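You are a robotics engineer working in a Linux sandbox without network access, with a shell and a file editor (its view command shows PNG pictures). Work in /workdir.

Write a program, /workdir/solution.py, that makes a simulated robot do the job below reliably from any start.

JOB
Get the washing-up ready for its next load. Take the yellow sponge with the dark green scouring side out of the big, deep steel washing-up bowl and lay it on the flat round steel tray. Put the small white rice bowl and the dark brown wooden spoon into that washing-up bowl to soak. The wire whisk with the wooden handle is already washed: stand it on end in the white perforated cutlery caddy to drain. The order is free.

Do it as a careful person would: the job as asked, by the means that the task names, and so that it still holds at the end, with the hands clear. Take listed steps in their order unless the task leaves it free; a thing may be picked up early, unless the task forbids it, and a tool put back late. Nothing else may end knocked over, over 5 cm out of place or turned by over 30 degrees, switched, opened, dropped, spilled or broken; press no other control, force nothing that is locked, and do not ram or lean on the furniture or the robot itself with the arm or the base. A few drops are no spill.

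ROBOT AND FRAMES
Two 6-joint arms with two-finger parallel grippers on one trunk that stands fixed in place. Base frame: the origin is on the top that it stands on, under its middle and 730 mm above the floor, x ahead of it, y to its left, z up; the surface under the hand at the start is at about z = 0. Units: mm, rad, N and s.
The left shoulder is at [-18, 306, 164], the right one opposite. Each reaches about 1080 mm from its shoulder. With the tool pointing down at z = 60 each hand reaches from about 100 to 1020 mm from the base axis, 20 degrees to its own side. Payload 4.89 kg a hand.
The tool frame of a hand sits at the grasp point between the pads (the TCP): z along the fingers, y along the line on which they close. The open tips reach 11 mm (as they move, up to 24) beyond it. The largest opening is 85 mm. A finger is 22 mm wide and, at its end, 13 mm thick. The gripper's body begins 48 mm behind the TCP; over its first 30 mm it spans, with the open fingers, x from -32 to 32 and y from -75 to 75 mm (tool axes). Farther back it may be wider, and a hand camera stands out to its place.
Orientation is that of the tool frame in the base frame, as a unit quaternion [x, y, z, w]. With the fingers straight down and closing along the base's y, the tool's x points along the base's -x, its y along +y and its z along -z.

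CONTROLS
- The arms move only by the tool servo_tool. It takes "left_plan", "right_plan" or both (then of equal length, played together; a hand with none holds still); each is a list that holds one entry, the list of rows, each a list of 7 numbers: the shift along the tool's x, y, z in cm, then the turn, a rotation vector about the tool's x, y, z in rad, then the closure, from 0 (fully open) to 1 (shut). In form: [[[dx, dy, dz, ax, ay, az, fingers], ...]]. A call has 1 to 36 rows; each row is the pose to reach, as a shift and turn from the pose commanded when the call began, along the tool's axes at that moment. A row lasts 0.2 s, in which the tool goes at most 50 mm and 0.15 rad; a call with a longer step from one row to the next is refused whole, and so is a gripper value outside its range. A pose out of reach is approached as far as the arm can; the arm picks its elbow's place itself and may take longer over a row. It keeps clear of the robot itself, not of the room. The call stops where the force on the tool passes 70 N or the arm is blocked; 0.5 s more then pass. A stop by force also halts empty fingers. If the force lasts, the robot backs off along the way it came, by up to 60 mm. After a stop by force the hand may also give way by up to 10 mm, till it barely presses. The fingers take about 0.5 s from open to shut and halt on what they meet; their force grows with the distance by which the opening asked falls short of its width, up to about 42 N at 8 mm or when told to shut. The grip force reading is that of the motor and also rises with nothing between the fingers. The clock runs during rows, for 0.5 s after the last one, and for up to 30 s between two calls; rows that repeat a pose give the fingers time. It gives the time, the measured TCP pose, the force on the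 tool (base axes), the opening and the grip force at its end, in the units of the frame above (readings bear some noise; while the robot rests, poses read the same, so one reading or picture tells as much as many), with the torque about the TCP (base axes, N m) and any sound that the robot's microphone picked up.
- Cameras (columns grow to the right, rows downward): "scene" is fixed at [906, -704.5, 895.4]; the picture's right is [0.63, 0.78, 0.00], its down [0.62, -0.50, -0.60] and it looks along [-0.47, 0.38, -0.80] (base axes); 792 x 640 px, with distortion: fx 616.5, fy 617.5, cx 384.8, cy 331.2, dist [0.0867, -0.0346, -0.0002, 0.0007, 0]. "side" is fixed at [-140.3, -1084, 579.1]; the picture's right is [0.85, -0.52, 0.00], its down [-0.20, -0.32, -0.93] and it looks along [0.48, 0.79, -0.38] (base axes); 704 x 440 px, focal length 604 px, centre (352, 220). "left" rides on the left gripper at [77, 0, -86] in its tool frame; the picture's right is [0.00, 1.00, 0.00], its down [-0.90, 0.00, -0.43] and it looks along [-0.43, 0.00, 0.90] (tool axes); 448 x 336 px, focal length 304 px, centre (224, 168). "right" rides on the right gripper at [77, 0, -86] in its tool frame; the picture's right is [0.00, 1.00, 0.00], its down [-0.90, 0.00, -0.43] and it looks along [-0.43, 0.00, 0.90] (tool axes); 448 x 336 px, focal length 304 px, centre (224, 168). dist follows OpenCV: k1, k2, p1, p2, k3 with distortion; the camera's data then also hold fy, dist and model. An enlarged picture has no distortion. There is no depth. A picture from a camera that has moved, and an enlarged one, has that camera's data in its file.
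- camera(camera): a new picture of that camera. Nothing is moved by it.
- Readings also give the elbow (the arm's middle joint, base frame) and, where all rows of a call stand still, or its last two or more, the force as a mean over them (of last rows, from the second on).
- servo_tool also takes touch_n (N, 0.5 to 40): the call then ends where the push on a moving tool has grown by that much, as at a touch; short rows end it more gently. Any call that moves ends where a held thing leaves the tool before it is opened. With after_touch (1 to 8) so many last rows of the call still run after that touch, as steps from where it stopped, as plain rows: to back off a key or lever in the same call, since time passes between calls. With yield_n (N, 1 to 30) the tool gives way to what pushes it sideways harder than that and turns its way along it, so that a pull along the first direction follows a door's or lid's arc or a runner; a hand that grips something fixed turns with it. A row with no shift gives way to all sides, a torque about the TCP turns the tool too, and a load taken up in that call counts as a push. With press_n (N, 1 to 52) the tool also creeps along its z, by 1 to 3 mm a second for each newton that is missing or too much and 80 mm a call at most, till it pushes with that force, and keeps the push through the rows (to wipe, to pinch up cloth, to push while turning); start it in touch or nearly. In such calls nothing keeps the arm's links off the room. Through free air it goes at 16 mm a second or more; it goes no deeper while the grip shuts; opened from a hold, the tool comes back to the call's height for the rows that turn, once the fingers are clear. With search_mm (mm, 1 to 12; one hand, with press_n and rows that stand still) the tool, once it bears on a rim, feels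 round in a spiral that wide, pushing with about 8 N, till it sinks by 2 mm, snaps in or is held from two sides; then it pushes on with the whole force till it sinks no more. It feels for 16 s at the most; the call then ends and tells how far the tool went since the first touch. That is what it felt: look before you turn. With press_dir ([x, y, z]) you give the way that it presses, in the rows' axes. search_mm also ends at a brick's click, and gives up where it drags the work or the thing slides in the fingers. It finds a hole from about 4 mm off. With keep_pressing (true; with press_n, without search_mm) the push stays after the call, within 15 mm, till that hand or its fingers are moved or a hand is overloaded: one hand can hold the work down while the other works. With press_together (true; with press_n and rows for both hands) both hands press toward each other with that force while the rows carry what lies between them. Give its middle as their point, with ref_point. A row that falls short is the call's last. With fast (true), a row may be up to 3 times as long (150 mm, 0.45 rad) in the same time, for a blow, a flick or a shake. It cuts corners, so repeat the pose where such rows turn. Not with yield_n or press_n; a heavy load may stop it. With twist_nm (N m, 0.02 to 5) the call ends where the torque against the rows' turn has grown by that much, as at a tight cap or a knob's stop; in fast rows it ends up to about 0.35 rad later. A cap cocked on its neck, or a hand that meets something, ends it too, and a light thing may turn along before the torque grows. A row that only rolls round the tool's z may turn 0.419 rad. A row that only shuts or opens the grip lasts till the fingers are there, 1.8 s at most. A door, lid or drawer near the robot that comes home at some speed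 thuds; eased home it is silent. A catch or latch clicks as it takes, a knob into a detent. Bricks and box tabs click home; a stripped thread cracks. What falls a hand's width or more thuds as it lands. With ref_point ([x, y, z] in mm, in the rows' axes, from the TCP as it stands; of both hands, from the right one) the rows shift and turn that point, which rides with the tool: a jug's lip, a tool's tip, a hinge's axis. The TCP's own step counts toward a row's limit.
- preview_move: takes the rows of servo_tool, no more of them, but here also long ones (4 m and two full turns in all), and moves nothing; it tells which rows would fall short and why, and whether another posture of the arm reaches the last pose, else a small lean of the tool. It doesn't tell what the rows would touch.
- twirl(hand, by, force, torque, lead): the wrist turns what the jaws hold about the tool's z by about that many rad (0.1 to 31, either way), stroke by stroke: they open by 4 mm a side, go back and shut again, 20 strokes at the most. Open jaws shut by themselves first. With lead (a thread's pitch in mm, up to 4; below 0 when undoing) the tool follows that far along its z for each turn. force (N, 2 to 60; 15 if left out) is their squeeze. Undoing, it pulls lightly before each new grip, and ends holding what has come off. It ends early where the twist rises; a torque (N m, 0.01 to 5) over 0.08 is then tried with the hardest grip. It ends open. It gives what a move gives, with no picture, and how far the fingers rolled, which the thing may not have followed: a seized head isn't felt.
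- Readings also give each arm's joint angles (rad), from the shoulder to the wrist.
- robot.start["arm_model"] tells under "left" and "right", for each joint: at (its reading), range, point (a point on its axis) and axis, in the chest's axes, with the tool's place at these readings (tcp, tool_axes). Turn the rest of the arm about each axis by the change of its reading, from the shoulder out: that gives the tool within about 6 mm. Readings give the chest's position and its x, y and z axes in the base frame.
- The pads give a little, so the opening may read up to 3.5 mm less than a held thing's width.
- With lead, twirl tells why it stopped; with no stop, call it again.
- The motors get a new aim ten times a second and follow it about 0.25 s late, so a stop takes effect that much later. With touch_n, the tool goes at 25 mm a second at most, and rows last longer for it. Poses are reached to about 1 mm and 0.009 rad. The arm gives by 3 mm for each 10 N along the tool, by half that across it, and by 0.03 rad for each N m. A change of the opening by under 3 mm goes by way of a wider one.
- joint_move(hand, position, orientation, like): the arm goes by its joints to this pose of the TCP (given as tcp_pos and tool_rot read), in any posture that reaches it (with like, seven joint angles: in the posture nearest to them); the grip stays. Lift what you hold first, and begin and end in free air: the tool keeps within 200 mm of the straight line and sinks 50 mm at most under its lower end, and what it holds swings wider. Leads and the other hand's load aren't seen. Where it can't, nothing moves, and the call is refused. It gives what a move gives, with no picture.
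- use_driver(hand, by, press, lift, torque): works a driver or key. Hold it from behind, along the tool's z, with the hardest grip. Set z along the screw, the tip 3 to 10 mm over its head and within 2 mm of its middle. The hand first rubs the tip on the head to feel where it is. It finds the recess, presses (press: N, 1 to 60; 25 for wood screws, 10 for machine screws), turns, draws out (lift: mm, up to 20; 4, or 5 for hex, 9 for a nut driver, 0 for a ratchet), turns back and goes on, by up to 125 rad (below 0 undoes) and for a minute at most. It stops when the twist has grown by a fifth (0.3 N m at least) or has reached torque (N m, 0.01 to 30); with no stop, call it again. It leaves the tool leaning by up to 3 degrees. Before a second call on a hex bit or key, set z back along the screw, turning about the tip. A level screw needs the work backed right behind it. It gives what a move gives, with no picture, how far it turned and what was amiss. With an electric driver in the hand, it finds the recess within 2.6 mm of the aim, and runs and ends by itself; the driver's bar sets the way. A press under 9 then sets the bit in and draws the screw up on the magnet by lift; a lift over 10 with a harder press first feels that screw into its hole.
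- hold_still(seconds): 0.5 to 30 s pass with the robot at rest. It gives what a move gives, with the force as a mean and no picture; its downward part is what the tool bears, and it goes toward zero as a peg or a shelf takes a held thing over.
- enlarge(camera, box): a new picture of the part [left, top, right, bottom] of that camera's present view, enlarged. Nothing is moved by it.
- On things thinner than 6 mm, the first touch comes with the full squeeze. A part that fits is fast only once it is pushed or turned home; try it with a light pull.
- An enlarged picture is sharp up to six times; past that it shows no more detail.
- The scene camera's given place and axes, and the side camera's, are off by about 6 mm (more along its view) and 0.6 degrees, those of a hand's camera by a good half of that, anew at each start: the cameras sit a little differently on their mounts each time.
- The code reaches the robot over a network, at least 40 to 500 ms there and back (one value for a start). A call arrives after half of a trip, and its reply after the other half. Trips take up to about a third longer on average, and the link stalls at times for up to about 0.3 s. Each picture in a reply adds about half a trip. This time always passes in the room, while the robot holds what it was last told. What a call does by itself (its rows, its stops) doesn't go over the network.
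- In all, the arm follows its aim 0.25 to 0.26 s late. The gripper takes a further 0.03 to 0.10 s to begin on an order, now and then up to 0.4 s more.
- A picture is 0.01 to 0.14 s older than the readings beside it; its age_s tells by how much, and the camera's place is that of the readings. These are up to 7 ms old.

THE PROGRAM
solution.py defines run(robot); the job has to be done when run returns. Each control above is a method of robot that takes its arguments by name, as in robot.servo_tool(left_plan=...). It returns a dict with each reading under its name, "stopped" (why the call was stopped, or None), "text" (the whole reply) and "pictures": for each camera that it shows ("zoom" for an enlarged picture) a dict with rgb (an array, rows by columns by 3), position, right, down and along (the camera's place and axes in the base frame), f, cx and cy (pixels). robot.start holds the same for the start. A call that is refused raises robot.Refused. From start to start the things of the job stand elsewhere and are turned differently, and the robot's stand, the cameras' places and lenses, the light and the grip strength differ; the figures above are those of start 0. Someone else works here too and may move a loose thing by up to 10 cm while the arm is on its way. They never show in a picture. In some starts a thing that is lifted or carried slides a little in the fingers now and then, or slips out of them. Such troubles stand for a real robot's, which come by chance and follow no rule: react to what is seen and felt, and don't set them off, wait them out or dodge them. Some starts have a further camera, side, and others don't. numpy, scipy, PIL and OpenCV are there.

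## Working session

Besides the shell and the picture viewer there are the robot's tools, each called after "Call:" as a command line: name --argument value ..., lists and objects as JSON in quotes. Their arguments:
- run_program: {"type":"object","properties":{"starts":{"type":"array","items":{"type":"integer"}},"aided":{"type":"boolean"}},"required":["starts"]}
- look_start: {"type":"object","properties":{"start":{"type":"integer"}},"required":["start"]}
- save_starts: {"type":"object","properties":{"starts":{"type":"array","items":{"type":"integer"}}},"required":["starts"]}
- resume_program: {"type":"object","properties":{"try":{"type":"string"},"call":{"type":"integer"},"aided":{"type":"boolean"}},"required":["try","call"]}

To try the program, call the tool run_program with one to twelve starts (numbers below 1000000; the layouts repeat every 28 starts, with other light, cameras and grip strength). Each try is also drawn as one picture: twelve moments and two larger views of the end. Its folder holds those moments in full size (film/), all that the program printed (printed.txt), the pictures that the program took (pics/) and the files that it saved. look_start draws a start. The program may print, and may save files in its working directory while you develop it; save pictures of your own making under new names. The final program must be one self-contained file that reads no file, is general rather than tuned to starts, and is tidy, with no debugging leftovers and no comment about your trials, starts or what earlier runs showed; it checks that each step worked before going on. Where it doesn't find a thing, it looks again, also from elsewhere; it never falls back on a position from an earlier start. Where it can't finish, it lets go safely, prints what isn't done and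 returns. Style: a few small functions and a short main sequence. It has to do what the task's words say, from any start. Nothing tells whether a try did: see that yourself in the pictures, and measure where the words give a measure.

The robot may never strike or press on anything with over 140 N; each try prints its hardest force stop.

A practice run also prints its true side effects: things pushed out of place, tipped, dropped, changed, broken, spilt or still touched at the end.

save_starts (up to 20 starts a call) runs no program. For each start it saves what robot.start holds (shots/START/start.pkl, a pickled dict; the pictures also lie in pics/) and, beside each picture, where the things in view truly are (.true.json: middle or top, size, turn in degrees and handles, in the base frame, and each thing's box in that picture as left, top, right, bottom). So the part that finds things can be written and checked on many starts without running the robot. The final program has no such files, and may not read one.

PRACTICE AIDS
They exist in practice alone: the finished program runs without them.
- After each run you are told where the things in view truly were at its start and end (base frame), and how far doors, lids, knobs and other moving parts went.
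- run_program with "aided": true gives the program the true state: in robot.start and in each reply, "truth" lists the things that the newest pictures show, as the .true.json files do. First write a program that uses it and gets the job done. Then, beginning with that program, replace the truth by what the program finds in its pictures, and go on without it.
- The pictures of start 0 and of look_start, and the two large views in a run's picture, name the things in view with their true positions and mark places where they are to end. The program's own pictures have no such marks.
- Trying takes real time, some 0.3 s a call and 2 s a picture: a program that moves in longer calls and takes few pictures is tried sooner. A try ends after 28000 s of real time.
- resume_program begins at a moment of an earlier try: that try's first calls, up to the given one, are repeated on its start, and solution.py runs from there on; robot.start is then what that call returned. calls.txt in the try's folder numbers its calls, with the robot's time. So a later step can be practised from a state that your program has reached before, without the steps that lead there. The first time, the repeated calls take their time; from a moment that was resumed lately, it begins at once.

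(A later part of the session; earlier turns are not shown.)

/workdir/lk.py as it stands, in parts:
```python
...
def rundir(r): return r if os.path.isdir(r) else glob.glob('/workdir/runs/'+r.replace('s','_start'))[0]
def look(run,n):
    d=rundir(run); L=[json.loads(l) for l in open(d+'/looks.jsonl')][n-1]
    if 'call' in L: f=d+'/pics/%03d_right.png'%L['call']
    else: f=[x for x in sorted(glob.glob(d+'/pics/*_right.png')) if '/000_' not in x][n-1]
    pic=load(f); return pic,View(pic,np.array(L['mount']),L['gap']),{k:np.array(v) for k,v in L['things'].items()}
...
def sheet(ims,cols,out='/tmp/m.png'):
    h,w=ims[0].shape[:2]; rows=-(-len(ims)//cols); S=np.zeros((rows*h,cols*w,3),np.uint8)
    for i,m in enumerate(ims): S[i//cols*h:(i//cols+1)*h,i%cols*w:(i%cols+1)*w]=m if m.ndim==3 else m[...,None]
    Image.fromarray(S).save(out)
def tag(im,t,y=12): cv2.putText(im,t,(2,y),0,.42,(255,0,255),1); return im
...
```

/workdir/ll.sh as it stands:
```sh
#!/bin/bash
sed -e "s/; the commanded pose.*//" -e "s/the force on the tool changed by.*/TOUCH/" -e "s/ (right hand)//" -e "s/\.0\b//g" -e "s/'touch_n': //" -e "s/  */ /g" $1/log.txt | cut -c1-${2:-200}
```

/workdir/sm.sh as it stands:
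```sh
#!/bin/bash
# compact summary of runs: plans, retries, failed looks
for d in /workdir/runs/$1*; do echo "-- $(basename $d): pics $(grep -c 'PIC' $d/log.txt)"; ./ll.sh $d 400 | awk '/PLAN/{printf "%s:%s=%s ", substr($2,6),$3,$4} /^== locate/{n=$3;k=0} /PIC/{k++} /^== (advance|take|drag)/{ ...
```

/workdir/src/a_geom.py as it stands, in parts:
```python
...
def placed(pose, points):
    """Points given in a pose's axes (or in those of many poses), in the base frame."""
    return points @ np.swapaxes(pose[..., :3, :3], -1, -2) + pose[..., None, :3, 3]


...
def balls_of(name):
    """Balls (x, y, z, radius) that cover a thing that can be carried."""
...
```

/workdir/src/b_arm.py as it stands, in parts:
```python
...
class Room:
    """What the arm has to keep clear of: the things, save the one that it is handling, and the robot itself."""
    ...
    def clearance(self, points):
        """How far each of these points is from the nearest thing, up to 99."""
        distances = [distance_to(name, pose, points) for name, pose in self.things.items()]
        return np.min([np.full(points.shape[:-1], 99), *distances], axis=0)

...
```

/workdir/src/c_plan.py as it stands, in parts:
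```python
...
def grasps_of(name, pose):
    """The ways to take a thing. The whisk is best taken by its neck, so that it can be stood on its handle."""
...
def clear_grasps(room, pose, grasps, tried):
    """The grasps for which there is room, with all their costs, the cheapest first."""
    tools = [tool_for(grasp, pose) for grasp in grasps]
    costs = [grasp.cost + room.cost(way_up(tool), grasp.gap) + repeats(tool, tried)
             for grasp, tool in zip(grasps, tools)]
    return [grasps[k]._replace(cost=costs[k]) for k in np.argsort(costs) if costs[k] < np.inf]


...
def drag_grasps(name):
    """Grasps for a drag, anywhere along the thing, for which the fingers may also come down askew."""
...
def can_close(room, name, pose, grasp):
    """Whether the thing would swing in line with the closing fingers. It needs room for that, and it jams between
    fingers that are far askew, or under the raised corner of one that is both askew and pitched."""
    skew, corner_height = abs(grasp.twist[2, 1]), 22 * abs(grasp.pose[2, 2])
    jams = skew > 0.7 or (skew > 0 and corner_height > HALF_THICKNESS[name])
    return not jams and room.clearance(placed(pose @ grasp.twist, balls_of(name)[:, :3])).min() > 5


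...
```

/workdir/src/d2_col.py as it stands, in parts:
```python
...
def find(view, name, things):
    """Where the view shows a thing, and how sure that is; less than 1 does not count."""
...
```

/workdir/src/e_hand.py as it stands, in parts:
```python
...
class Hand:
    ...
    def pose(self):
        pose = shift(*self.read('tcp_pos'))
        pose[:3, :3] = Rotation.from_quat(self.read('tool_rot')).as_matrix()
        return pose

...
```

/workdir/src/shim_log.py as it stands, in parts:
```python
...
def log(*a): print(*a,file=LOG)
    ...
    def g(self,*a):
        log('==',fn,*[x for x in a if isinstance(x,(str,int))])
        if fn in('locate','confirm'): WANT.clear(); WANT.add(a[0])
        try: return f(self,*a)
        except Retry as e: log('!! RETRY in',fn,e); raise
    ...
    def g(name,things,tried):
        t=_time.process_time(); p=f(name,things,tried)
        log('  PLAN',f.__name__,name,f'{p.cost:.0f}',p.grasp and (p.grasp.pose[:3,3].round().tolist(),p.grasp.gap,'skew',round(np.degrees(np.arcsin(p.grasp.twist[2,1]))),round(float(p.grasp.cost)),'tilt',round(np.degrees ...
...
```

Call:
run_program --starts '[1000,1001,1002,1003,1004,1005,1006,1007,1008,1009,1010,1018]'

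```text
start 1000: the program ran to its end; ended at 877 s after 295 calls; force stops 0; side effects: none; picture: runs/043_start1000/film.png
truly, at the start (base frame, mm): scouring sponge middle [645.0, -421.0, 41.0]; round steel tray top [585.0, -100.0, 3.0], turned -90.0 degrees; rice bowl middle [80.0, -211.0, 31.0], turned -145.0 degrees; steel washing bowl top [595.0, -427.0, 3.0], turned -90.0 degrees; wooden eating spoon middle [225.0, -89.0, 4.0], turned -91.0 degrees; wire egg whisk middle [291.0, -44.0, 9.0], turned -79.0 degrees; cutlery caddy top [216.0, -382.0, 2.0], turned 53.0 degrees; steel washing bowl middle [595.0, -407.0, 69.0], turned -90.0 degrees; plastic cup middle [400.0, -650.0, 56.0], turned -90.0 degrees; round steel tray middle [585.0, -100.0, 20.0], turned -90.0 degrees; chopping board middle [515.0, -893.0, 160.0], turned 0.0 degrees; chopping board middle [525.0, -893.0, 160.0], turned 0.0 degrees; measuring jug middle [500.0, 220.0, 73.0], turned 60.0 degrees
truly, at the end (base frame, mm): scouring sponge middle [599.0, -104.0, 24.0]; round steel tray top [585.0, -100.0, 3.0], turned -90.0 degrees; rice bowl middle [584.0, -397.0, 35.0], turned 163.0 degrees; steel washing bowl top [595.0, -427.0, 3.0], turned -90.0 degrees; wooden eating spoon middle [539.0, -364.0, 73.0], turned -147.0 degrees; wire egg whisk middle [214.0, -393.0, 92.0], turned 13.0 degrees; cutlery caddy top [217.0, -388.0, 2.0], turned 50.0 degrees; spray bottle trigger middle [198.0, 542.0, 225.0], turned to -0.0 degrees (shut 0.0, open 20.0); spray bottle middle [230.0, 560.0, 135.0], turned 30.0 degrees; steel washing bowl middle [595.0, -407.0, 69.0], turned -90.0 degrees
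truly, parts that move: spray bottle trigger turns from 0 (shut) to 20 (open) degrees: -0 at the start, -0 to -0 on the way, -0 at the end
spoon: test drop
spoon: the fingers missed the spoon
spoon: test drop
whisk: test drop
whisk: test drop
spoon: test drop
All done.

start 1001: the program ran to its end; ended at 976 s after 325 calls; force stops 0; side effects: whisk was dropped, not set down; picture: runs/043_start1001/film.png
truly, at the start (base frame, mm): scouring sponge middle [645.0, -421.0, 41.0]; round steel tray top [557.0, -66.0, 3.0], turned -91.0 degrees; rice bowl middle [173.0, -192.0, 31.0], turned -132.0 degrees; steel washing bowl top [595.0, -427.0, 3.0], turned -90.0 degrees; wooden eating spoon middle [333.0, -225.0, 4.0], turned -94.0 degrees; wire egg whisk middle [184.0, -52.0, 9.0], turned 178.0 degrees; cutlery caddy top [291.0, -496.0, 2.0], turned 141.0 degrees; round steel tray middle [557.0, -66.0, 20.0], turned -91.0 degrees; cutlery caddy middle [287.0, -493.0, 54.0], turned 140.0 degrees; plastic cup middle [400.0, -650.0, 56.0], turned -90.0 degrees; measuring jug middle [500.0, 220.0, 73.0], turned 60.0 degrees; lid middle [595.0, 355.0, 282.0], turned 90.0 degrees
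truly, at the end (base frame, mm): scouring sponge middle [571.0, -62.0, 24.0]; round steel tray top [555.0, -66.0, 3.0], turned -91.0 degrees; rice bowl middle [589.0, -391.0, 35.0], turned -175.0 degrees; steel washing bowl top [595.0, -427.0, 3.0], turned -90.0 degrees; wooden eating spoon middle [535.0, -319.0, 73.0], turned -123.0 degrees; wire egg whisk middle [281.0, -503.0, 92.0], turned 177.0 degrees; cutlery caddy top [292.0, -499.0, 2.0], turned 144.0 degrees; lid middle [595.0, 355.0, 282.0], turned 90.0 degrees; spray bottle middle [230.0, 560.0, 135.0], turned 30.0 degrees
spoon: test drop
spoon: stopped in row 10 (right hand): the force on the tool changed by as much as was asked; the commanded pose now lies on the row's line, as far along as the tool got
spoon: test drop
whisk: test drop
whisk: test drop
spoon: the spoon is nowhere to be seen
spoon: the spoon is nowhere to be seen
Not done: spoon

start 1002: the program ran to its end; ended at 699 s after 282 calls; force stops 0; side effects: whisk was dropped, not set down; picture: runs/043_start1002/film.png
truly, at the start (base frame, mm): scouring sponge middle [645.0, -421.0, 41.0]; round steel tray top [585.0, -100.0, 3.0], turned -90.0 degrees; rice bowl middle [-5.0, -169.0, 31.0], turned 127.0 degrees; steel washing bowl top [595.0, -427.0, 3.0], turned -90.0 degrees; wooden eating spoon middle [229.0, -296.0, 4.0], turned -85.0 degrees; wire egg whisk middle [375.0, -120.0, 9.0], turned -71.0 degrees; cutlery caddy top [359.0, -324.0, 2.0], turned 122.0 degrees; steel washing bowl middle [595.0, -407.0, 69.0], turned -90.0 degrees; plastic cup middle [400.0, -650.0, 56.0], turned -90.0 degrees; cutlery caddy middle [356.0, -320.0, 54.0], turned 121.0 degrees; lid middle [595.0, 355.0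, 282.0], turned 90.0 degrees; measuring jug middle [500.0, 220.0, 73.0], turned 60.0 degrees; round steel tray middle [585.0, -100.0, 20.0], turned -90.0 degrees; chopping board middle [515.0, -893.0, 160.0], turned 0.0 degrees
truly, at the end (base frame, mm): scouring sponge middle [596.0, -107.0, 24.0]; round steel tray top [585.0, -100.0, 3.0], turned -90.0 degrees; rice bowl middle [584.0, -397.0, 35.0], turned 71.0 degrees; steel washing bowl top [595.0, -427.0, 3.0], turned -90.0 degrees; wooden eating spoon middle [552.0, -411.0, 67.0], turned 66.0 degrees; wire egg whisk middle [364.0, -334.0, 92.0], turned 82.0 degrees; cutlery caddy top [361.0, -328.0, 2.0], turned 122.0 degrees; spray bottle trigger middle [198.0, 542.0, 225.0], turned to -0.0 degrees (shut 0.0, open 20.0); cutlery caddy middle [359.0, -323.0, 54.0], turned 121.0 degrees; lid middle [595.0, 355.0, 282.0], turned 90.0 degrees; steel washing bowl middle [595.0, -407.0, 69.0], turned -90.0 degrees; spray bottle middle [230.0, 560.0, 135.0], turned 30.0 degrees; plastic cup middle [400.0, -650.0, 56.0], turned -90.0 degrees
truly, parts that move: spray bottle trigger turns from 0 (shut) to 20 (open) degrees: -0 at the start, -0 to -0 on the way, -0 at the end
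spoon: test drop
spoon: test drop
spoon: test drop
whisk: test drop
whisk: stopped in row 10 (right hand): the held thing left the tool; the commanded pose is now the measured one
whisk: test drop
All done.

start 1003: the program ran to its end; ended at 637 s after 216 calls; force stops 0; side effects: none; picture: runs/043_start1003/film.png
truly, at the start (base frame, mm): scouring sponge middle [645.0, -521.0, 41.0]; round steel tray top [585.0, -200.0, 3.0], turned -90.0 degrees; rice bowl middle [102.0, -134.0, 31.0], turned 99.0 degrees; steel washing bowl top [595.0, -527.0, 3.0], turned -90.0 degrees; wooden eating spoon middle [319.0, -176.0, 4.0], turned -89.0 degrees; wire egg whisk middle [386.0, -211.0, 9.0], turned 77.0 degrees; cutlery caddy top [267.0, -485.0, 2.0], turned -99.0 degrees; steel washing bowl middle [595.0, -507.0, 69.0], turned -90.0 degrees; measuring jug middle [500.0, 120.0, 73.0], turned 60.0 degrees; plastic cup middle [400.0, -750.0, 56.0], turned -90.0 degrees; olive oil bottle middle [595.0, 255.0, 144.0], turned 90.0 degrees; round steel tray middle [585.0, -200.0, 20.0], turned -90.0 degrees; cutlery caddy middle [266.0, -490.0, 54.0], turned -100.0 degrees; mug middle [780.0, 82.0, 48.0], turned -90.0 degrees; chopping board middle [515.0, -993.0, 160.0], turned 0.0 degrees; chopping board middle [525.0, -993.0, 160.0], turned 0.0 degrees
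truly, at the end (base frame, mm): scouring sponge middle [601.0, -202.0, 24.0]; round steel tray top [585.0, -200.0, 3.0], turned -90.0 degrees; rice bowl middle [587.0, -493.0, 35.0], turned 20.0 degrees; steel washing bowl top [595.0, -527.0, 3.0], turned -90.0 degrees; wooden eating spoon middle [544.0, -466.0, 69.0], turned -152.0 degrees; wire egg whisk middle [437.0, -219.0, 8.0], turned 95.0 degrees; cutlery caddy top [267.0, -485.0, 2.0], turned -99.0 degrees; round steel tray middle [585.0, -200.0, 20.0], turned -90.0 degrees; cutlery caddy middle [266.0, -490.0, 54.0], turned -100.0 degrees; steel washing bowl middle [595.0, -507.0, 69.0], turned -90.0 degrees
spoon: test drop
spoon: test drop
spoon: there is no room to move the spoon
whisk: test drop
whisk: there is no room to move the whisk
spoon: test drop
whisk: there is no room to move the whisk
whisk: there is no room to move the whisk
Not done: whisk

start 1004: the program ran to its end; ended at 782 s after 297 calls; force stops 0; side effects: whisk was dropped, not set down; picture: runs/043_start1004/film.png
truly, at the start (base frame, mm): scouring sponge middle [645.0, -521.0, 41.0]; round steel tray top [585.0, -200.0, 3.0], turned -90.0 degrees; rice bowl middle [71.0, -169.0, 31.0], turned 19.0 degrees; steel washing bowl top [595.0, -527.0, 3.0], turned -90.0 degrees; wooden eating spoon middle [300.0, -230.0, 4.0], turned -90.0 degrees; wire egg whisk middle [357.0, -170.0, 9.0], turned 78.0 degrees; lid middle [595.0, 255.0, 282.0], turned 90.0 degrees; measuring jug middle [500.0, 120.0, 73.0], turned 60.0 degrees; olive oil bottle middle [595.0, 255.0, 144.0], turned 90.0 degrees; steel washing bowl middle [595.0, -507.0, 69.0], turned -90.0 degrees; round steel tray middle [585.0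, -200.0, 20.0], turned -90.0 degrees; cutlery caddy middle [312.0, -433.0, 54.0], turned 46.0 degrees; mug middle [780.0, 82.0, 48.0], turned -90.0 degrees; plastic cup middle [400.0, -750.0, 56.0], turned -90.0 degrees
truly, at the end (base frame, mm): scouring sponge middle [596.0, -208.0, 24.0]; round steel tray top [584.0, -200.0, 3.0], turned -90.0 degrees; rice bowl middle [588.0, -490.0, 35.0], turned -47.0 degrees; steel washing bowl top [595.0, -527.0, 3.0], turned -90.0 degrees; wooden eating spoon middle [540.0, -521.0, 69.0], turned -72.0 degrees; wire egg whisk middle [309.0, -444.0, 92.0], turned 80.0 degrees; spray bottle trigger middle [198.0, 442.0, 225.0], turned to -0.0 degrees (shut 0.0, open 20.0); cutlery caddy middle [312.0, -434.0, 54.0], turned 47.0 degrees; steel washing bowl middle [595.0, -507.0, 69.0], turned -90.0 degrees; spray bottle middle [230.0, 460.0, 135.0], turned 30.0 degrees; lid middle [595.0, 255.0, 282.0], turned 90.0 degrees
truly, parts that move: spray bottle trigger turns from 0 (shut) to 20 (open) degrees: -0 at the start, -0 to -0 on the way, -0 at the end
spoon: test drop
spoon: test drop
spoon: test drop
whisk: stopped in row 10 (right hand): the held thing left the tool; the commanded pose is now the measured one
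whisk: test drop
whisk: test drop
All done.

start 1005: the program ran to its end; ended at 532 s after 175 calls; force stops 0; side effects: none; picture: runs/043_start1005/film.png
truly, at the start (base frame, mm): scouring sponge middle [645.0, -421.0, 41.0]; round steel tray top [588.0, -51.0, 3.0], turned -89.0 degrees; rice bowl middle [33.0, -213.0, 31.0], turned -47.0 degrees; steel washing bowl top [595.0, -427.0, 3.0], turned -90.0 degrees; wooden eating spoon middle [305.0, -179.0, 4.0], turned -94.0 degrees; wire egg whisk middle [243.0, -140.0, 9.0], turned 90.0 degrees; cutlery caddy top [217.0, -400.0, 2.0], turned -23.0 degrees; round steel tray middle [588.0, -51.0, 20.0], turned -89.0 degrees; measuring jug middle [500.0, 220.0, 73.0], turned 60.0 degrees; cutlery caddy middle [222.0, -402.0, 54.0], turned -24.0 degrees
truly, at the end (base frame, mm): scouring sponge middle [599.0, -54.0, 24.0]; round steel tray top [588.0, -51.0, 3.0], turned -89.0 degrees; rice bowl middle [596.0, -382.0, 35.0], turned -82.0 degrees; steel washing bowl top [595.0, -427.0, 3.0], turned -90.0 degrees; wooden eating spoon middle [492.0, -252.0, 23.0], turned -143.0 degrees; wire egg whisk middle [214.0, -409.0, 92.0], turned -51.0 degrees; cutlery caddy top [217.0, -400.0, 2.0], turned -23.0 degrees; steel washing bowl middle [595.0, -407.0, 69.0], turned -90.0 degrees; round steel tray middle [588.0, -51.0, 20.0], turned -89.0 degrees; cutlery caddy middle [222.0, -402.0, 54.0], turned -24.0 degrees
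spoon: test drop
spoon: there is no room to move the spoon
bowl: the bowl has moved
whisk: test drop
whisk: test drop
spoon: there is no room to move the spoon
spoon: there is no room to move the spoon
Not done: spoon

start 1006: the program ran to its end; ended at 626 s after 233 calls; force stops 0; side effects: whisk was dropped, not set down; picture: runs/043_start1006/film.png
truly, at the start (base frame, mm): scouring sponge middle [645.0, -421.0, 41.0]; round steel tray top [607.0, -61.0, 3.0], turned 93.0 degrees; rice bowl middle [172.0, -222.0, 31.0], turned 118.0 degrees; steel washing bowl top [595.0, -427.0, 3.0], turned -90.0 degrees; wooden eating spoon middle [300.0, -130.0, 4.0], turned -90.0 degrees; wire egg whisk middle [373.0, -131.0, 9.0], turned 86.0 degrees; cutlery caddy top [236.0, -392.0, 2.0], turned 127.0 degrees; round steel tray middle [607.0, -61.0, 20.0], turned 93.0 degrees; measuring jug middle [500.0, 220.0, 73.0], turned 60.0 degrees; steel washing bowl middle [595.0, -407.0, 69.0], turned -90.0 degrees; lid middle [595.0, 355.0, 282.0], turned 90.0 degrees; plastic cup middle [400.0, -650.0, 56.0], turned -90.0 degrees
truly, at the end (base frame, mm): scouring sponge middle [622.0, -63.0, 24.0]; round steel tray top [601.0, -61.0, 3.0], turned 93.0 degrees; rice bowl middle [582.0, -404.0, 35.0], turned 84.0 degrees; steel washing bowl top [595.0, -427.0, 3.0], turned -90.0 degrees; wooden eating spoon middle [562.0, -300.0, 94.0], turned -170.0 degrees; wire egg whisk middle [244.0, -419.0, 92.0], turned -100.0 degrees; cutlery caddy top [251.0, -410.0, 2.0], turned 136.0 degrees; lid middle [595.0, 355.0, 282.0], turned 90.0 degrees; spray bottle middle [230.0, 560.0, 135.0], turned 30.0 degrees; cutlery caddy middle [248.0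, -407.0, 54.0], turned 135.0 degrees; steel washing bowl middle [595.0, -407.0, 69.0], turned -90.0 degrees
spoon: test drop
spoon: test drop
spoon: the spoon is nowhere to be seen
whisk: test drop
whisk: test drop
All done.

start 1007: the program ran to its end; ended at 1067 s after 369 calls; force stops 0; side effects: whisk was dropped, not set down; picture: runs/043_start1007/film.png
truly, at the start (base frame, mm): scouring sponge middle [645.0, -471.0, 41.0]; round steel tray top [585.0, -150.0, 3.0], turned -90.0 degrees; rice bowl middle [66.0, -169.0, 31.0], turned 118.0 degrees; steel washing bowl top [595.0, -477.0, 3.0], turned -90.0 degrees; wooden eating spoon middle [247.0, -180.0, 4.0], turned -93.0 degrees; wire egg whisk middle [326.0, -262.0, 9.0], turned -80.0 degrees; cutlery caddy top [233.0, -388.0, 2.0], turned 104.0 degrees; measuring jug middle [500.0, 170.0, 73.0], turned 60.0 degrees; round steel tray middle [585.0, -150.0, 20.0], turned -90.0 degrees; cutlery caddy middle [232.0, -383.0, 54.0], turned 103.0 degrees; olive oil bottle middle [595.0, 305.0, 144.0], turned 90.0 degrees; mug middle [780.0, 132.0, 48.0], turned -90.0 degrees; steel washing bowl middle [595.0, -457.0, 69.0], turned -90.0 degrees; plastic cup middle [400.0, -700.0, 56.0], turned -90.0 degrees
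truly, at the end (base frame, mm): scouring sponge middle [596.0, -144.0, 24.0]; round steel tray top [585.0, -150.0, 3.0], turned -90.0 degrees; rice bowl middle [593.0, -452.0, 35.0], turned 57.0 degrees; steel washing bowl top [601.0, -481.0, 3.0], turned -91.0 degrees; wooden eating spoon middle [514.0, -449.0, 11.0], turned -101.0 degrees; wire egg whisk middle [251.0, -415.0, 92.0], turned -45.0 degrees; cutlery caddy top [258.0, -420.0, 2.0], turned 114.0 degrees; spray bottle middle [230.0, 510.0, 135.0], turned 30.0 degrees
spoon: test drop
spoon: test drop
whisk: test drop
whisk: test drop
spoon: test drop
spoon: stopped in row 7 (right hand): the held thing left the tool; the commanded pose is now the measured one
spoon: the spoon is nowhere to be seen
spoon: the spoon is nowhere to be seen
Not done: spoon

start 1008: the program ran to its end; ended at 781 s after 290 calls; force stops 0; side effects: none; picture: runs/043_start1008/film.png
truly, at the start (base frame, mm): scouring sponge middle [645.0, -521.0, 41.0]; round steel tray top [585.0, -200.0, 3.0], turned -90.0 degrees; rice bowl middle [65.0, -146.0, 31.0], turned -167.0 degrees; steel washing bowl top [595.0, -527.0, 3.0], turned -90.0 degrees; wooden eating spoon middle [255.0, -431.0, 4.0], turned 45.0 degrees; wire egg whisk middle [388.0, -246.0, 9.0], turned -90.0 degrees; cutlery caddy top [302.0, -214.0, 2.0], turned 68.0 degrees; lid middle [595.0, 255.0, 282.0], turned 90.0 degrees; steel washing bowl middle [595.0, -507.0, 69.0], turned -90.0 degrees; measuring jug middle [500.0, 120.0, 73.0], turned 60.0 degrees; plastic cup middle [400.0, -750.0, 56.0], turned -90.0 degrees
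truly, at the end (base frame, mm): scouring sponge middle [593.0, -215.0, 24.0]; round steel tray top [585.0, -200.0, 3.0], turned -90.0 degrees; rice bowl middle [584.0, -493.0, 35.0], turned 118.0 degrees; steel washing bowl top [595.0, -527.0, 3.0], turned -90.0 degrees; wooden eating spoon middle [533.0, -506.0, 69.0], turned 90.0 degrees; wire egg whisk middle [284.0, -210.0, 92.0], turned -148.0 degrees; cutlery caddy top [298.0, -216.0, 2.0], turned 67.0 degrees; spray bottle trigger middle [198.0, 442.0, 225.0], turned to -0.0 degrees (shut 0.0, open 20.0); steel washing bowl middle [595.0, -507.0, 69.0], turned -90.0 degrees; spray bottle middle [230.0, 460.0, 135.0], turned 30.0 degrees; lid middle [595.0, 255.0, 282.0], turned 90.0 degrees
truly, parts that move: spray bottle trigger turns from 0 (shut) to 20 (open) degrees: -0 at the start, -0 to -0 on the way, -0 at the end
spoon: test drop
spoon: test drop
spoon: test drop
whisk: test drop
whisk: test drop
spoon: the spoon is nowhere to be seen
All done.

start 1009: the program ran to its end; ended at 772 s after 287 calls; force stops 0; side effects: whisk was dropped, not set down; picture: runs/043_start1009/film.png
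truly, at the start (base frame, mm): scouring sponge middle [645.0, -421.0, 41.0]; round steel tray top [585.0, -100.0, 3.0], turned -90.0 degrees; rice bowl middle [130.0, -232.0, 31.0], turned -177.0 degrees; steel washing bowl top [595.0, -427.0, 3.0], turned -90.0 degrees; wooden eating spoon middle [253.0, -43.0, 4.0], turned -132.0 degrees; wire egg whisk middle [380.0, -129.0, 9.0], turned 90.0 degrees; cutlery caddy top [326.0, -461.0, 2.0], turned 69.0 degrees; round steel tray middle [585.0, -100.0, 20.0], turned -90.0 degrees; plastic cup middle [400.0, -650.0, 56.0], turned -90.0 degrees; measuring jug middle [500.0, 220.0, 73.0], turned 60.0 degrees; chopping board middle [515.0, -893.0, 160.0], turned 0.0 degrees; chopping board middle [525.0, -893.0, 160.0], turned 0.0 degrees; cutlery caddy middle [328.0, -456.0, 54.0], turned 68.0 degrees
truly, at the end (base frame, mm): scouring sponge middle [602.0, -103.0, 24.0]; round steel tray top [584.0, -100.0, 3.0], turned -90.0 degrees; rice bowl middle [579.0, -397.0, 35.0], turned 136.0 degrees; steel washing bowl top [595.0, -427.0, 3.0], turned -90.0 degrees; wooden eating spoon middle [515.0, -175.0, 43.0], turned -148.0 degrees; wire egg whisk middle [375.0, -431.0, 9.0], turned -47.0 degrees; cutlery caddy top [326.0, -461.0, 2.0], turned 69.0 degrees; cutlery caddy middle [328.0, -457.0, 54.0], turned 68.0 degrees; steel washing bowl middle [595.0, -407.0, 69.0], turned -90.0 degrees; spray bottle middle [230.0, 560.0, 135.0], turned 30.0 degrees; plastic cup middle [400.0, -650.0, 56.0], turned -90.0 degrees
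spoon: test drop
spoon: there is no room to move the spoon
bowl: stopped in row 9 (right hand): the held thing left the tool; the commanded pose is now the measured one
whisk: test drop
whisk: there is no room to move the whisk
spoon: test drop
spoon: test drop
spoon: the spoon is nowhere to be seen
whisk: there is no room to move the whisk
spoon: the spoon is nowhere to be seen
whisk: there is no room to move the whisk
Not done: spoon, whisk

start 1010: the program ran to its end; ended at 895 s after 320 calls; force stops 0; side effects: whisk was dropped, not set down; picture: runs/043_start1010/film.png
truly, at the start (base frame, mm): scouring sponge middle [645.0, -421.0, 41.0]; round steel tray top [585.0, -100.0, 3.0], turned -90.0 degrees; rice bowl middle [100.0, -242.0, 31.0], turned -72.0 degrees; steel washing bowl top [595.0, -427.0, 3.0], turned -90.0 degrees; wooden eating spoon middle [300.0, -130.0, 4.0], turned -90.0 degrees; wire egg whisk middle [366.0, -67.0, 9.0], turned 95.0 degrees; cutlery caddy top [365.0, -339.0, 2.0], turned 77.0 degrees; plastic cup middle [400.0, -650.0, 56.0], turned -90.0 degrees; measuring jug middle [500.0, 220.0, 73.0], turned 60.0 degrees; lid middle [595.0, 355.0, 282.0], turned 90.0 degrees; round steel tray middle [585.0, -100.0, 20.0], turned -90.0 degrees; cutlery caddy middle [366.0, -334.0, 54.0], turned 76.0 degrees; steel washing bowl middle [595.0, -407.0, 69.0], turned -90.0 degrees; chopping board middle [515.0, -893.0, 160.0], turned 0.0 degrees; chopping board middle [525.0, -893.0, 160.0], turned 0.0 degrees
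truly, at the end (base frame, mm): scouring sponge middle [595.0, -106.0, 24.0]; round steel tray top [585.0, -100.0, 3.0], turned -90.0 degrees; rice bowl middle [581.0, -396.0, 35.0], turned -11.0 degrees; steel washing bowl top [595.0, -427.0, 3.0], turned -90.0 degrees; wooden eating spoon middle [527.0, -388.0, 71.0], turned -128.0 degrees; wire egg whisk middle [515.0, -243.0, 10.0], turned -3.0 degrees; cutlery caddy top [365.0, -339.0, 2.0], turned 77.0 degrees; spray bottle trigger middle [198.0, 542.0, 225.0], turned to -0.0 degrees (shut 0.0, open 20.0); cutlery caddy middle [366.0, -334.0, 54.0], turned 76.0 degrees; steel washing bowl middle [595.0, -407.0, 69.0], turned -90.0 degrees; lid middle [595.0, 355.0, 282.0], turned 90.0 degrees; spray bottle middle [230.0, 560.0, 135.0], turned 30.0 degrees; round steel tray middle [585.0, -100.0, 20.0], turned -90.0 degrees
truly, parts that move: spray bottle trigger turns from 0 (shut) to 20 (open) degrees: -0 at the start, -0 to -0 on the way, -0 at the end
spoon: test drop
spoon: test drop
spoon: test drop
bowl: stopped in row 10 (right hand): the held thing left the tool; the commanded pose is now the measured one
whisk: stopped in row 7 (right hand): the held thing left the tool; the commanded pose is now the measured one
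whisk: stopped in row 8 (right hand): the held thing left the tool; the commanded pose is now the measured one
spoon: the spoon is nowhere to be seen
whisk: test drop
whisk: there is no room to move the whisk
whisk: there is no room to move the whisk
Not done: whisk

start 1018: the program ran to its end; ended at 877 s after 305 calls; force stops 0; side effects: whisk was dropped, not set down; picture: runs/043_start1018/film.png
truly, at the start (base frame, mm): scouring sponge middle [645.0, -421.0, 41.0]; round steel tray top [585.0, -100.0, 3.0], turned -90.0 degrees; rice bowl middle [227.0, -324.0, 31.0], turned -178.0 degrees; steel washing bowl top [595.0, -427.0, 3.0], turned -90.0 degrees; wooden eating spoon middle [300.0, -130.0, 4.0], turned -90.0 degrees; wire egg whisk middle [395.0, -368.0, 9.0], turned -85.0 degrees; cutlery caddy top [308.0, -476.0, 2.0], turned 111.0 degrees; round steel tray middle [585.0, -100.0, 20.0], turned -90.0 degrees; plastic cup middle [400.0, -650.0, 56.0], turned -90.0 degrees; cutlery caddy middle [306.0, -471.0, 54.0], turned 110.0 degrees; chopping board middle [516.0, -893.0, 160.0], turned 0.0 degrees; chopping board middle [525.0, -893.0, 160.0], turned 0.0 degrees; steel washing bowl middle [595.0, -407.0, 69.0], turned -90.0 degrees; measuring jug middle [500.0, 220.0, 73.0], turned 60.0 degrees
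truly, at the end (base frame, mm): scouring sponge middle [600.0, -101.0, 24.0]; round steel tray top [585.0, -100.0, 3.0], turned -90.0 degrees; rice bowl middle [580.0, -416.0, 35.0], turned -160.0 degrees; steel washing bowl top [595.0, -427.0, 3.0], turned -90.0 degrees; wooden eating spoon middle [532.0, -407.0, 69.0], turned -86.0 degrees; wire egg whisk middle [302.0, -468.0, 92.0], turned 43.0 degrees; cutlery caddy top [308.0, -476.0, 2.0], turned 111.0 degrees; spray bottle trigger middle [198.0, 542.0, 225.0], turned to -0.0 degrees (shut 0.0, open 20.0); cutlery caddy middle [306.0, -471.0, 54.0], turned 110.0 degrees; plastic cup middle [400.0, -650.0, 56.0], turned -90.0 degrees; lid middle [595.0, 355.0, 282.0], turned 90.0 degrees; spray bottle middle [230.0, 560.0, 135.0], turned 30.0 degrees; steel washing bowl middle [595.0, -407.0, 69.0], turned -90.0 degrees
truly, parts that move: spray bottle trigger turns from 0 (shut) to 20 (open) degrees: -0 at the start, -0 to -0 on the way, -0 at the end
spoon: test drop
spoon: stopped in row 7 (right hand): the held thing left the tool; the commanded pose is now the measured one
spoon: test drop
whisk: test drop
whisk: stopped in row 7 (right hand): the held thing left the tool; the commanded pose is now the measured one
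whisk: test drop
spoon: stopped in row 9 (right hand): the held thing left the tool; the commanded pose is now the measured one
spoon: test drop
All done.
```

```bash
cd /workdir
cp old/solution_v10.py solution.py; ls runs/043_start1003/ runs/043_start1003/film; cat wh.sh pl.sh lk.py | head -60
```

```text
runs/043_start1003/:
calls.txt
film
film.png
log.txt
looks.jsonl
pics
printed.txt
solution.py

runs/043_start1003/film:
00_0s.png
01_24s.png
02_56s.png
03_86s.png
04_111s.png
05_151s.png
06_204s.png
07_257s.png
08_339s.png
09_425s.png
10_528s.png
11_637s.png
#!/bin/bash
for d in /workdir/runs/$1*; do echo "== $(basename $d)"; ./ll.sh $d 200 | grep -v "PIC\|see\|gap 8[45]\|locate\|confirm" | awk '/PLAN/{print} /TRUE|RETRY/{print prev; print} {prev=$0}' | cut -c1-130 | sed 's/F \[[^]]*\]//' | head -${2:-14}; done
#!/bin/bash
sed -e "s/; the commanded pose.*//" -e "s/the force on the tool changed by as much as was asked/TOUCH/" -e "s/ (right hand)//" -e "s/'name': '[a-z ]*', //" -e "s/'size': [^]]*], //" -e "s/ None \[\]//" -e "s/\.0\b//g" $1/printed.txt | grep -v "TRUTH scene" | cut -c1-${2:-190}
"""Offline helpers for unaided runs built with shim_log.  usage: lk.py RUN:PIC[:name] ..."""
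import sys,glob,json,os,time,numpy as np,cv2
from PIL import Image
from dev import load
exec(''.join(open(f'/workdir/src/{f}.py').read() for f in ('a_geom','b_arm','c_plan','d_see','d2_col','e_hand','f_job')))
def rundir(r): return r if os.path.isdir(r) else glob.glob('/workdir/runs/'+r.replace('s','_start'))[0]
def look(run,n):
    d=rundir(run); L=[json.loads(l) for l in open(d+'/looks.jsonl')][n-1]
    if 'call' in L: f=d+'/pics/%03d_right.png'%L['call']
    else: f=[x for x in sorted(glob.glob(d+'/pics/*_right.png')) if '/000_' not in x][n-1]
    pic=load(f); return pic,View(pic,np.array(L['mount']),L['gap']),{k:np.array(v) for k,v in L['things'].items()}
def draw(im,v,name,T,col=(255,0,0)):
    if name not in WAYS_TO_LIE:
        r,z={'bowl':(67,60),'basin':(160,137),'tray':(147,40),'caddy':(45,106),'jug':(59,144),'cup':(48,114)}[name]
        for p in v.project(placed(T,circle(r,60,z)))[0]:
            if np.abs(p).max()<2000: cv2.circle(im,tuple(p.round().astype(int).tolist()),0,col,-1)
        return
    B=coloured_part(name); px,s=v.project(placed(T,B[:,:3])); m=np.zeros(im.shape[:2],np.uint8)
    for p,r in zip(px,s*B[:,3]):
        if np.abs(p).max()<2000 and r<200: cv2.circle(m,tuple((p*16).round().astype(int).tolist()),int(r*16),1,-1,shift=4)
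    cv2.drawContours(im,cv2.findContours(m,cv2.RETR_EXTERNAL,cv2.CHAIN_APPROX_NONE)[0],-1,col,1)
def sheet(ims,cols,out='/tmp/m.png'):
    h,w=ims[0].shape[:2]; rows=-(-len(ims)//cols); S=np.zeros((rows*h,cols*w,3),np.uint8)
    for i,m in enumerate(ims): S[i//cols*h:(i//cols+1)*h,i%cols*w:(i%cols+1)*w]=m if m.ndim==3 else m[...,None]
    Image.fromarray(S).save(out)
def tag(im,t,y=12): cv2.putText(im,t,(2,y),0,.42,(255,0,255),1); return im
if __name__=='__main__':
    ims=[]
    for a in sys.argv[1:]:
        run,n,*name=a.split(':'); pic,v,things=look(run,int(n)); im=pic['rgb'].copy(); ims.append(tag(im,a))
        if name:
            name=name[0]; T,s=find(v,name,things); tag(im,'%.2f'%s,26)
            mm=np.dstack([sum(colour_masks(v,name))*50]*3).astype(np.uint8) if name not in RIMS else pic['rgb'].copy(); mm[~v.open]=(0,0,80)
            if name in things: draw(mm,v,name,things[name],(0,255,0))
            if T is not None: draw(mm,v,name,T)
            ims.append(mm)
    sheet(ims,min(4,len(ims)))
```

```bash
cd /workdir && ./sm.sh 043
```

```text
-- 043_start1000: pics 74
carry:sponge=14 carry:spoon=44 SOUND !(test drop) drag:spoon=33 carry:spoon=46 !(the fingers missed the spoon) carry:spoon=52 SOUND !(test drop) carry:bowl=38 carry:whisk=33 SOUND !(test drop) drag:whisk=31 [whisk looks 5] carry:whisk=33 SOUND !(test drop) carry:whisk=34 drag:spoon=66 carry:spoon=252 !(test drop) drag:spoon=70 [spoon looks 3] carry:spoon=253 [spoon looks 9] 
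-- 043_start1001: pics 105
carry:sponge=14 carry:spoon=45 !(test drop) drag:spoon=362 [spoon looks 3] !(stopped in row 10: TOUCH) drag:spoon=220 carry:spoon=51 !(test drop) carry:bowl=38 drag:whisk=10 carry:whisk=46 SOUND !(test drop) drag:whisk=inf carry:whisk=182 [whisk looks 4] SOUND !(test drop) drag:whisk=28 [whisk looks 3] !(the spoon is nowhere to be seen) carry:whisk=40 !(the spoon is nowhere to be seen) 
-- 043_start1002: pics 69
carry:sponge=16 carry:spoon=70 SOUND !(test drop) carry:spoon=43 !(test drop) drag:spoon=53 carry:spoon=54 SOUND !(test drop) carry:bowl=38 carry:whisk=85 SOUND !(test drop) drag:whisk=24 carry:whisk=33 !(stopped in row 10: the held thing left the to) drag:whisk=28 carry:spoon=254 [spoon looks 9] carry:whisk=61 SOUND !(test drop) drag:whisk=21 carry:whisk=65 
-- 043_start1003: pics 63
carry:sponge=13 carry:spoon=46 SOUND !(test drop) drag:spoon=20 carry:spoon=45 !(test drop) drag:spoon=inf carry:spoon=inf !(there is no room to move the spoon) carry:bowl=39 drag:whisk=inf carry:whisk=233 SOUND !(test drop) drag:whisk=inf carry:whisk=inf !(there is no room to move the whisk) carry:spoon=254 SOUND !(test drop) drag:whisk=inf carry:whisk=inf !(there is no room to move the whisk) drag:spoon=inf carry:spoon=393 [spoon looks 5] [spoon looks 8] [spoon looks 4] drag:whisk=inf carry:whisk=inf !(there is no room to move the whisk) 
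-- 043_start1004: pics 78
carry:sponge=14 carry:spoon=68 SOUND !(test drop) carry:spoon=54 !(test drop) drag:spoon=132 [spoon looks 6] carry:spoon=47 SOUND !(test drop) carry:bowl=39 carry:whisk=57 !(stopped in row 10: the held thing left the to) carry:whisk=34 [whisk looks 4] SOUND !(test drop) carry:whisk=38 [whisk looks 3] SOUND !(test drop) drag:whisk=246 carry:spoon=273 [spoon looks 8] drag:whisk=174 drag:whisk=34 carry:whisk=39 
-- 043_start1005: pics 46
carry:sponge=14 carry:spoon=45 !(test drop) drag:spoon=inf carry:spoon=inf !(there is no room to move the spoon) carry:bowl=38 !(the bowl has moved) carry:bowl=38 carry:whisk=33 SOUND !(test drop) drag:whisk=23 [whisk looks 3] carry:whisk=66 SOUND !(test drop) carry:whisk=81 drag:spoon=inf carry:spoon=inf !(there is no room to move the spoon) drag:spoon=inf carry:spoon=inf !(there is no room to move the spoon) 
-- 043_start1006: pics 71
carry:sponge=15 carry:spoon=45 SOUND !(test drop) carry:spoon=68 !(test drop) !(the spoon is nowhere to be seen) carry:bowl=38 carry:whisk=84 SOUND !(test drop) carry:whisk=34 SOUND !(test drop) drag:whisk=21 carry:whisk=34 [spoon looks 7] 
-- 043_start1007: pics 108
carry:sponge=12 carry:spoon=45 SOUND !(test drop) drag:spoon=16 carry:spoon=45 !(test drop) drag:spoon=55 carry:bowl=38 drag:whisk=15 carry:whisk=40 SOUND !(test drop) drag:whisk=142 carry:whisk=46 SOUND !(test drop) carry:spoon=256 !(test drop) drag:spoon=180 carry:spoon=348 !(stopped in row 7: the held thing left the too) carry:spoon=259 [spoon looks 4] !(the spoon is nowhere to be seen) carry:whisk=41 !(the spoon is nowhere to be seen) 
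-- 043_start1008: pics 82
carry:sponge=15 carry:spoon=71 SOUND !(test drop) drag:spoon=34 carry:spoon=62 SOUND !(test drop) carry:spoon=62 !(test drop) carry:bowl=39 carry:whisk=84 !(test drop) drag:whisk=20 carry:whisk=36 SOUND !(test drop) carry:whisk=67 carry:spoon=279 !(the spoon is nowhere to be seen) [spoon looks 8] 
-- 043_start1009: pics 95
carry:sponge=14 carry:spoon=50 SOUND !(test drop) drag:spoon=inf carry:spoon=inf !(there is no room to move the spoon) carry:bowl=38 !(stopped in row 9: the held thing left the too) carry:bowl=38 drag:whisk=59 carry:whisk=35 SOUND !(test drop) drag:whisk=inf carry:whisk=inf !(there is no room to move the whisk) carry:spoon=256 SOUND !(test drop) carry:spoon=270 !(test drop) !(the spoon is nowhere to be seen) drag:whisk=inf carry:whisk=inf !(there is no room to move the whisk) !(the spoon is nowhere to be seen) drag:whisk=inf carry:whisk=inf !(there is no room to move the whisk) 
-- 043_start1010: pics 92
carry:sponge=16 carry:spoon=45 SOUND !(test drop) carry:spoon=46 SOUND !(test drop) carry:spoon=46 SOUND !(test drop) drag:spoon=59 carry:bowl=37 !(stopped in row 10: the held thing left the to) carry:bowl=38 carry:whisk=43 !(stopped in row 7: the held thing left the too) carry:whisk=73 !(stopped in row 8: the held thing left the too) drag:whisk=1 drag:whisk=2 carry:spoon=254 !(the spoon is nowhere to be seen) carry:whisk=103 SOUND !(test drop) drag:whisk=inf carry:whisk=inf !(there is no room to move the whisk) [spoon looks 5] drag:whisk=inf carry:whisk=inf !(there is no room to move the whisk) 
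-- 043_start1018: pics 76
carry:sponge=14 carry:spoon=45 SOUND !(test drop) carry:spoon=93 !(stopped in row 7: the held thing left the too) carry:spoon=94 SOUND !(test drop) drag:spoon=56 carry:bowl=37 drag:whisk=234 carry:whisk=165 SOUND !(test drop) drag:whisk=29 [whisk looks 2] carry:whisk=44 !(stopped in row 7: the held thing left the too) carry:whisk=73 SOUND !(test drop) carry:spoon=306 !(stopped in row 9: the held thing left the too) carry:spoon=276 !(test drop) drag:spoon=31 carry:spoon=252 [spoon looks 10] carry:whisk=51 
```

```bash
cd /workdir && export OMP_NUM_THREADS=1 OPENBLAS_NUM_THREADS=1 && cat > lastsee.py <<'E'
import sys,re,glob
from lk import *
def pics_before(run,pat):
    """PIC numbers just before lines that match"""
    n=0; out=[]
    for l in open(rundir(run)+'/log.txt'):
        m=re.match(r'\s+PIC (\d+)',l)
        if m: n=int(m[1])
        if re.search(pat,l): out.append(n)
    return out
if __name__=='__main__':
    ims=[]
    for run,name in [('043s1003','whisk'),('043s1005','spoon'),('043s1009','whisk'),('043s1010','whisk'),('043s1003','spoon'),('043s1009','spoon')]:
        ns=pics_before(run,'RETRY in advance there is no room to move the '+name); print(run,name,ns)
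        pic,v,things=look(run,ns[-1]); ims.append(tag(pic['rgb'].copy(),f'{run}:{ns[-1]}'))
    sheet(ims,3)
E
python3 lastsee.py
```

```text
043s1003 whisk [34, 40, 63]
043s1005 spoon [17, 44, 46]
043s1009 whisk [35, 71, 95]
043s1010 whisk [84, 92]
043s1003 spoon [24]
043s1009 spoon [17]
```

View /tmp/m.png

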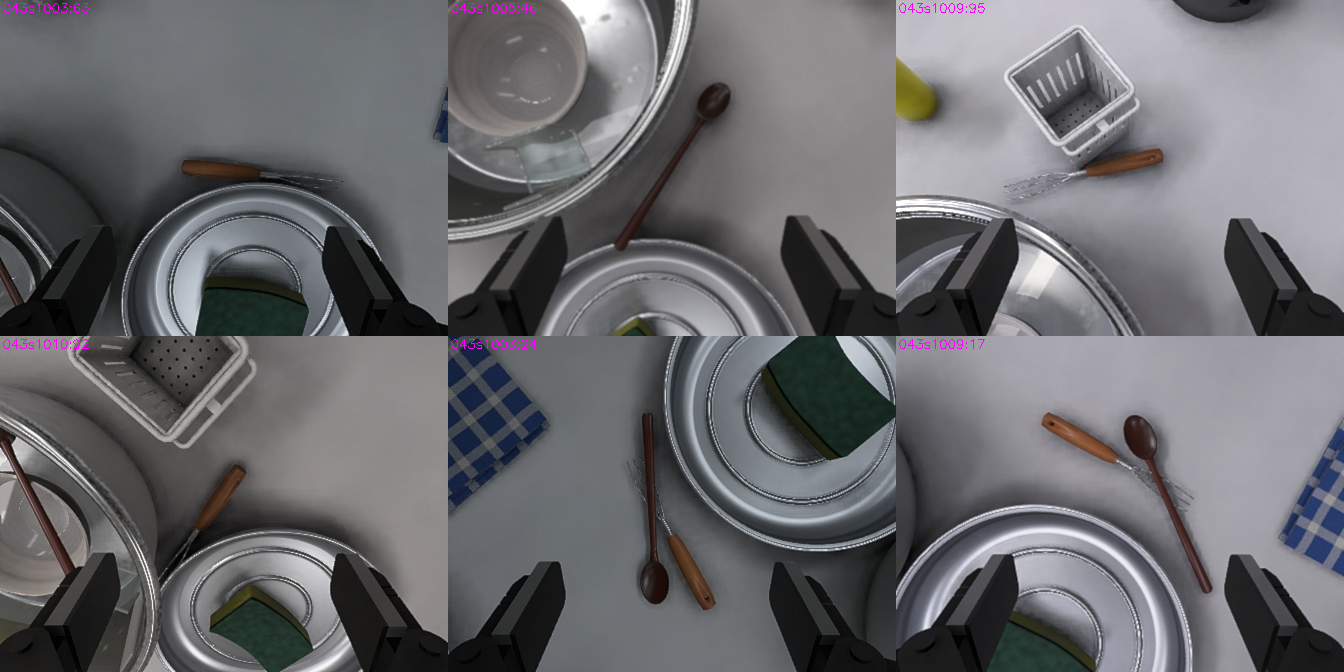

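```bash
cd /workdir && export OMP_NUM_THREADS=1 OPENBLAS_NUM_THREADS=1 && for s in 1007 1006; do echo == $s; ./ll.sh runs/043_start$s 160 | awk '/PLAN|DROP|RETRY in advance/{print} /see caddy/{k=$4 $5; if(k!=p){split($4,a,/[\[,]/); split($5,b,/,/); if((a[2]-x)^2+(b[1]-y)^2>30){print; x=a[2]; y=b[1]}}; p=k}' | cut -c1-130; done
cat > why2.py <<'E'
from lastsee import *
import pickle
cases=[]
for d in sorted(glob.glob('runs/043*')):
    for name in ('spoon','whisk'):
        for n in pics_before(d,'RETRY in advance there is no room to move the '+name)[:1]:
            L=[json.loads(l) for l in open(d+'/looks.jsonl')]
            pic,v,things=look(d,n); things[name]=find(v,name,things)[0]
            cases.append((d[-4:],name,things))
            room=Room(things,name); pose=things[name]; b=balls_of(name)
            gs=clear_grasps(room,pose,[*drag_grasps(name)],[])
            print(d[-4:],name,'own clearance %.1f'%(room.clearance(placed(pose,b[:,:3]))-b[:,3]).min(),'drag grasps',len(gs),[(round(g.pose[2,3]),round(g.cost)) for g in gs[:4]],'closable',sum(can_close(room,name,pose,g) for g in gs),'carry grasps',len(clear_grasps(room,pose,grasps_of(name,pose),[])))
pickle.dump(cases,open('hard3.pkl','wb'))
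E
python3 why2.py
```

```text
== 1007
 see caddy 1.3 [234, -388, 0] yaw 12
 PLAN plan_carry sponge 12 ([0, 0, 39], 60, 'skew', 0, 0, 'tilt', 0, [574, -151, 63]) 0.3s
 PLAN plan_carry spoon 45 ([22, 0, 95], 28, 'skew', 0, 2, 'tilt', 0, [574, -434, 67]) 1.6s
** DROP spoon 0.31 [377.2, -209.7, 218.3]
!! RETRY in advance test drop
 PLAN plan_drag spoon 16 ([22, 0, 46], 22, 'skew', 0, 5, 'tilt', 0, [365, -94, 25]) 21.9s
 PLAN plan_carry spoon 45 ([22, 0, 95], 28, 'skew', 0, 2, 'tilt', 0, [569, -439, 67]) 1.4s
** DROP spoon 0.51 [511, -284.8, 222.6]
!! RETRY in advance test drop
 PLAN plan_drag spoon 55 ([23, 0, 141], 20, 'skew', 0, 23, 'tilt', 18, [370, -165, 26]) 17.1s
 PLAN plan_carry bowl 38 ([63, 0, 59], 36, 'skew', 0, 0, 'tilt', 10, [612, -492, 62]) 1.8s
 PLAN plan_drag whisk 15 ([16, 0, 64], 29, 'skew', 0, 1, 'tilt', 0, [314, -184, 25]) 7.1s
 PLAN plan_carry whisk 40 ([14, 0, 110], 24, 'skew', 0, 6, 'tilt', 52, [239, -385, 113]) 0.6s
** DROP whisk 0.36 [270.8, -278.8, 228]
!! RETRY in advance test drop
 PLAN plan_drag whisk 142 ([16, 0, -0], 28, 'skew', 0, 30, 'tilt', 36, [313, -284, 24]) 9.0s
 PLAN plan_carry whisk 46 ([15, 0, 108], 24, 'skew', 0, 9, 'tilt', 45, [242, -388, 111]) 0.4s
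** DROP whisk 0.31 [261.1, -274.3, 216.6]
!! RETRY in advance test drop
 PLAN plan_carry spoon 256 ([22, 0, 135], 28, 'skew', 0, 2, 'tilt', 0, [542, -413, 131]) 1.5s
** DROP spoon 0.3 [445.6, -235.8, 210.5]
!! RETRY in advance test drop
 PLAN plan_drag spoon 180 ([20, 0, 118], 40, 'skew', -38, 56, 'tilt', 0, [405, -258, 23]) 21.0s
 PLAN plan_carry spoon 348 ([22, 0, 115], 28, 'skew', 0, 2, 'tilt', 0, [584, -392, 127]) 1.4s
!! RETRY in advance stopped in row 7: the held thing left the tool
 PLAN plan_carry spoon 259 ([22, 0, 135], 28, 'skew', 0, 6, 'tilt', 0, [534, -473, 131]) 1.6s
 see caddy 1.6 [240, -398, 0] yaw 12
 see caddy 1.4 [258, -416, 0] yaw 24
!! RETRY in advance the spoon is nowhere to be seen
 PLAN plan_carry whisk 41 ([15, 0, 108], 24, 'skew', 0, 5, 'tilt', 45, [263, -413, 111]) 0.1s
 see caddy 1.6 [260, -422, 0] yaw 24
 see caddy 1.1 [256, -416, 0] yaw 24
!! RETRY in advance the spoon is nowhere to be seen
== 1006
 see caddy 1.4 [242, -396, 0] yaw 36
 see caddy 1.2 [238, -390, 0] yaw 36
 PLAN plan_carry sponge 15 ([0, 0, 39], 60, 'skew', 0, 0, 'tilt', 0, [598, -62, 63]) 0.4s
 PLAN plan_carry spoon 45 ([22, 0, 95], 28, 'skew', 0, 2, 'tilt', 0, [590, -378, 67]) 1.3s
** DROP spoon 0.48 [474.6, -214.2, 220.2]
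!! RETRY in advance test drop
 PLAN plan_carry spoon 68 ([22, 0, 142], 28, 'skew', 0, 18, 'tilt', 24, [576, -364, 56]) 1.2s
** DROP spoon 0.33 [509.7, -257.6, 212.8]
!! RETRY in advance test drop
 see caddy 1.5 [252, -412, 0] yaw 42
!! RETRY in advance the spoon is nowhere to be seen
 PLAN plan_carry bowl 38 ([55, 32, 59], 36, 'skew', 0, 0, 'tilt', 10, [634, -409, 62]) 1.6s
 PLAN plan_carry whisk 84 ([16, 0, 107], 24, 'skew', 0, 23, 'tilt', 38, [259, -406, 110]) 0.4s
** DROP whisk 0.11 [376.6, -159.7, 210.4]
!! RETRY in advance test drop
 PLAN plan_carry whisk 34 ([15, 0, 108], 24, 'skew', 0, 0, 'tilt', 45, [258, -407, 111]) 0.4s
** DROP whisk 0.26 [303.9, -228.2, 223.7]
!! RETRY in advance test drop
 PLAN plan_drag whisk 21 ([15, 0, 64], 38, 'skew', 20, 11, 'tilt', 0, [353, -294, 24]) 9.0s
 PLAN plan_carry whisk 34 ([15, 0, 108], 24, 'skew', 0, 0, 'tilt', 45, [258, -407, 111]) 0.3s
1003 spoon own clearance -3.5 drag grasps 29 [(190, 116), (110, 123), (110, 123), (188, 128)] closable 0 carry grasps 0
1003 whisk own clearance -8.2 drag grasps 12 [(10, 53), (10, 53), (7, 60), (7, 60)] closable 0 carry grasps 0
1005 spoon own clearance 4.5 drag grasps 2 [(194, 168), (192, 202)] closable 0 carry grasps 0
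1009 spoon own clearance -4.3 drag grasps 194 [(69, 27), (69, 33), (69, 33), (74, 36)] closable 2 carry grasps 10
1009 whisk own clearance 4.0 drag grasps 15 [(1, 49), (1, 49), (22, 53), (22, 53)] closable 0 carry grasps 0
1010 whisk own clearance 0.9 drag grasps 7 [(10, 97), (1, 108), (1, 108), (6, 133)] closable 1 carry grasps 0
```

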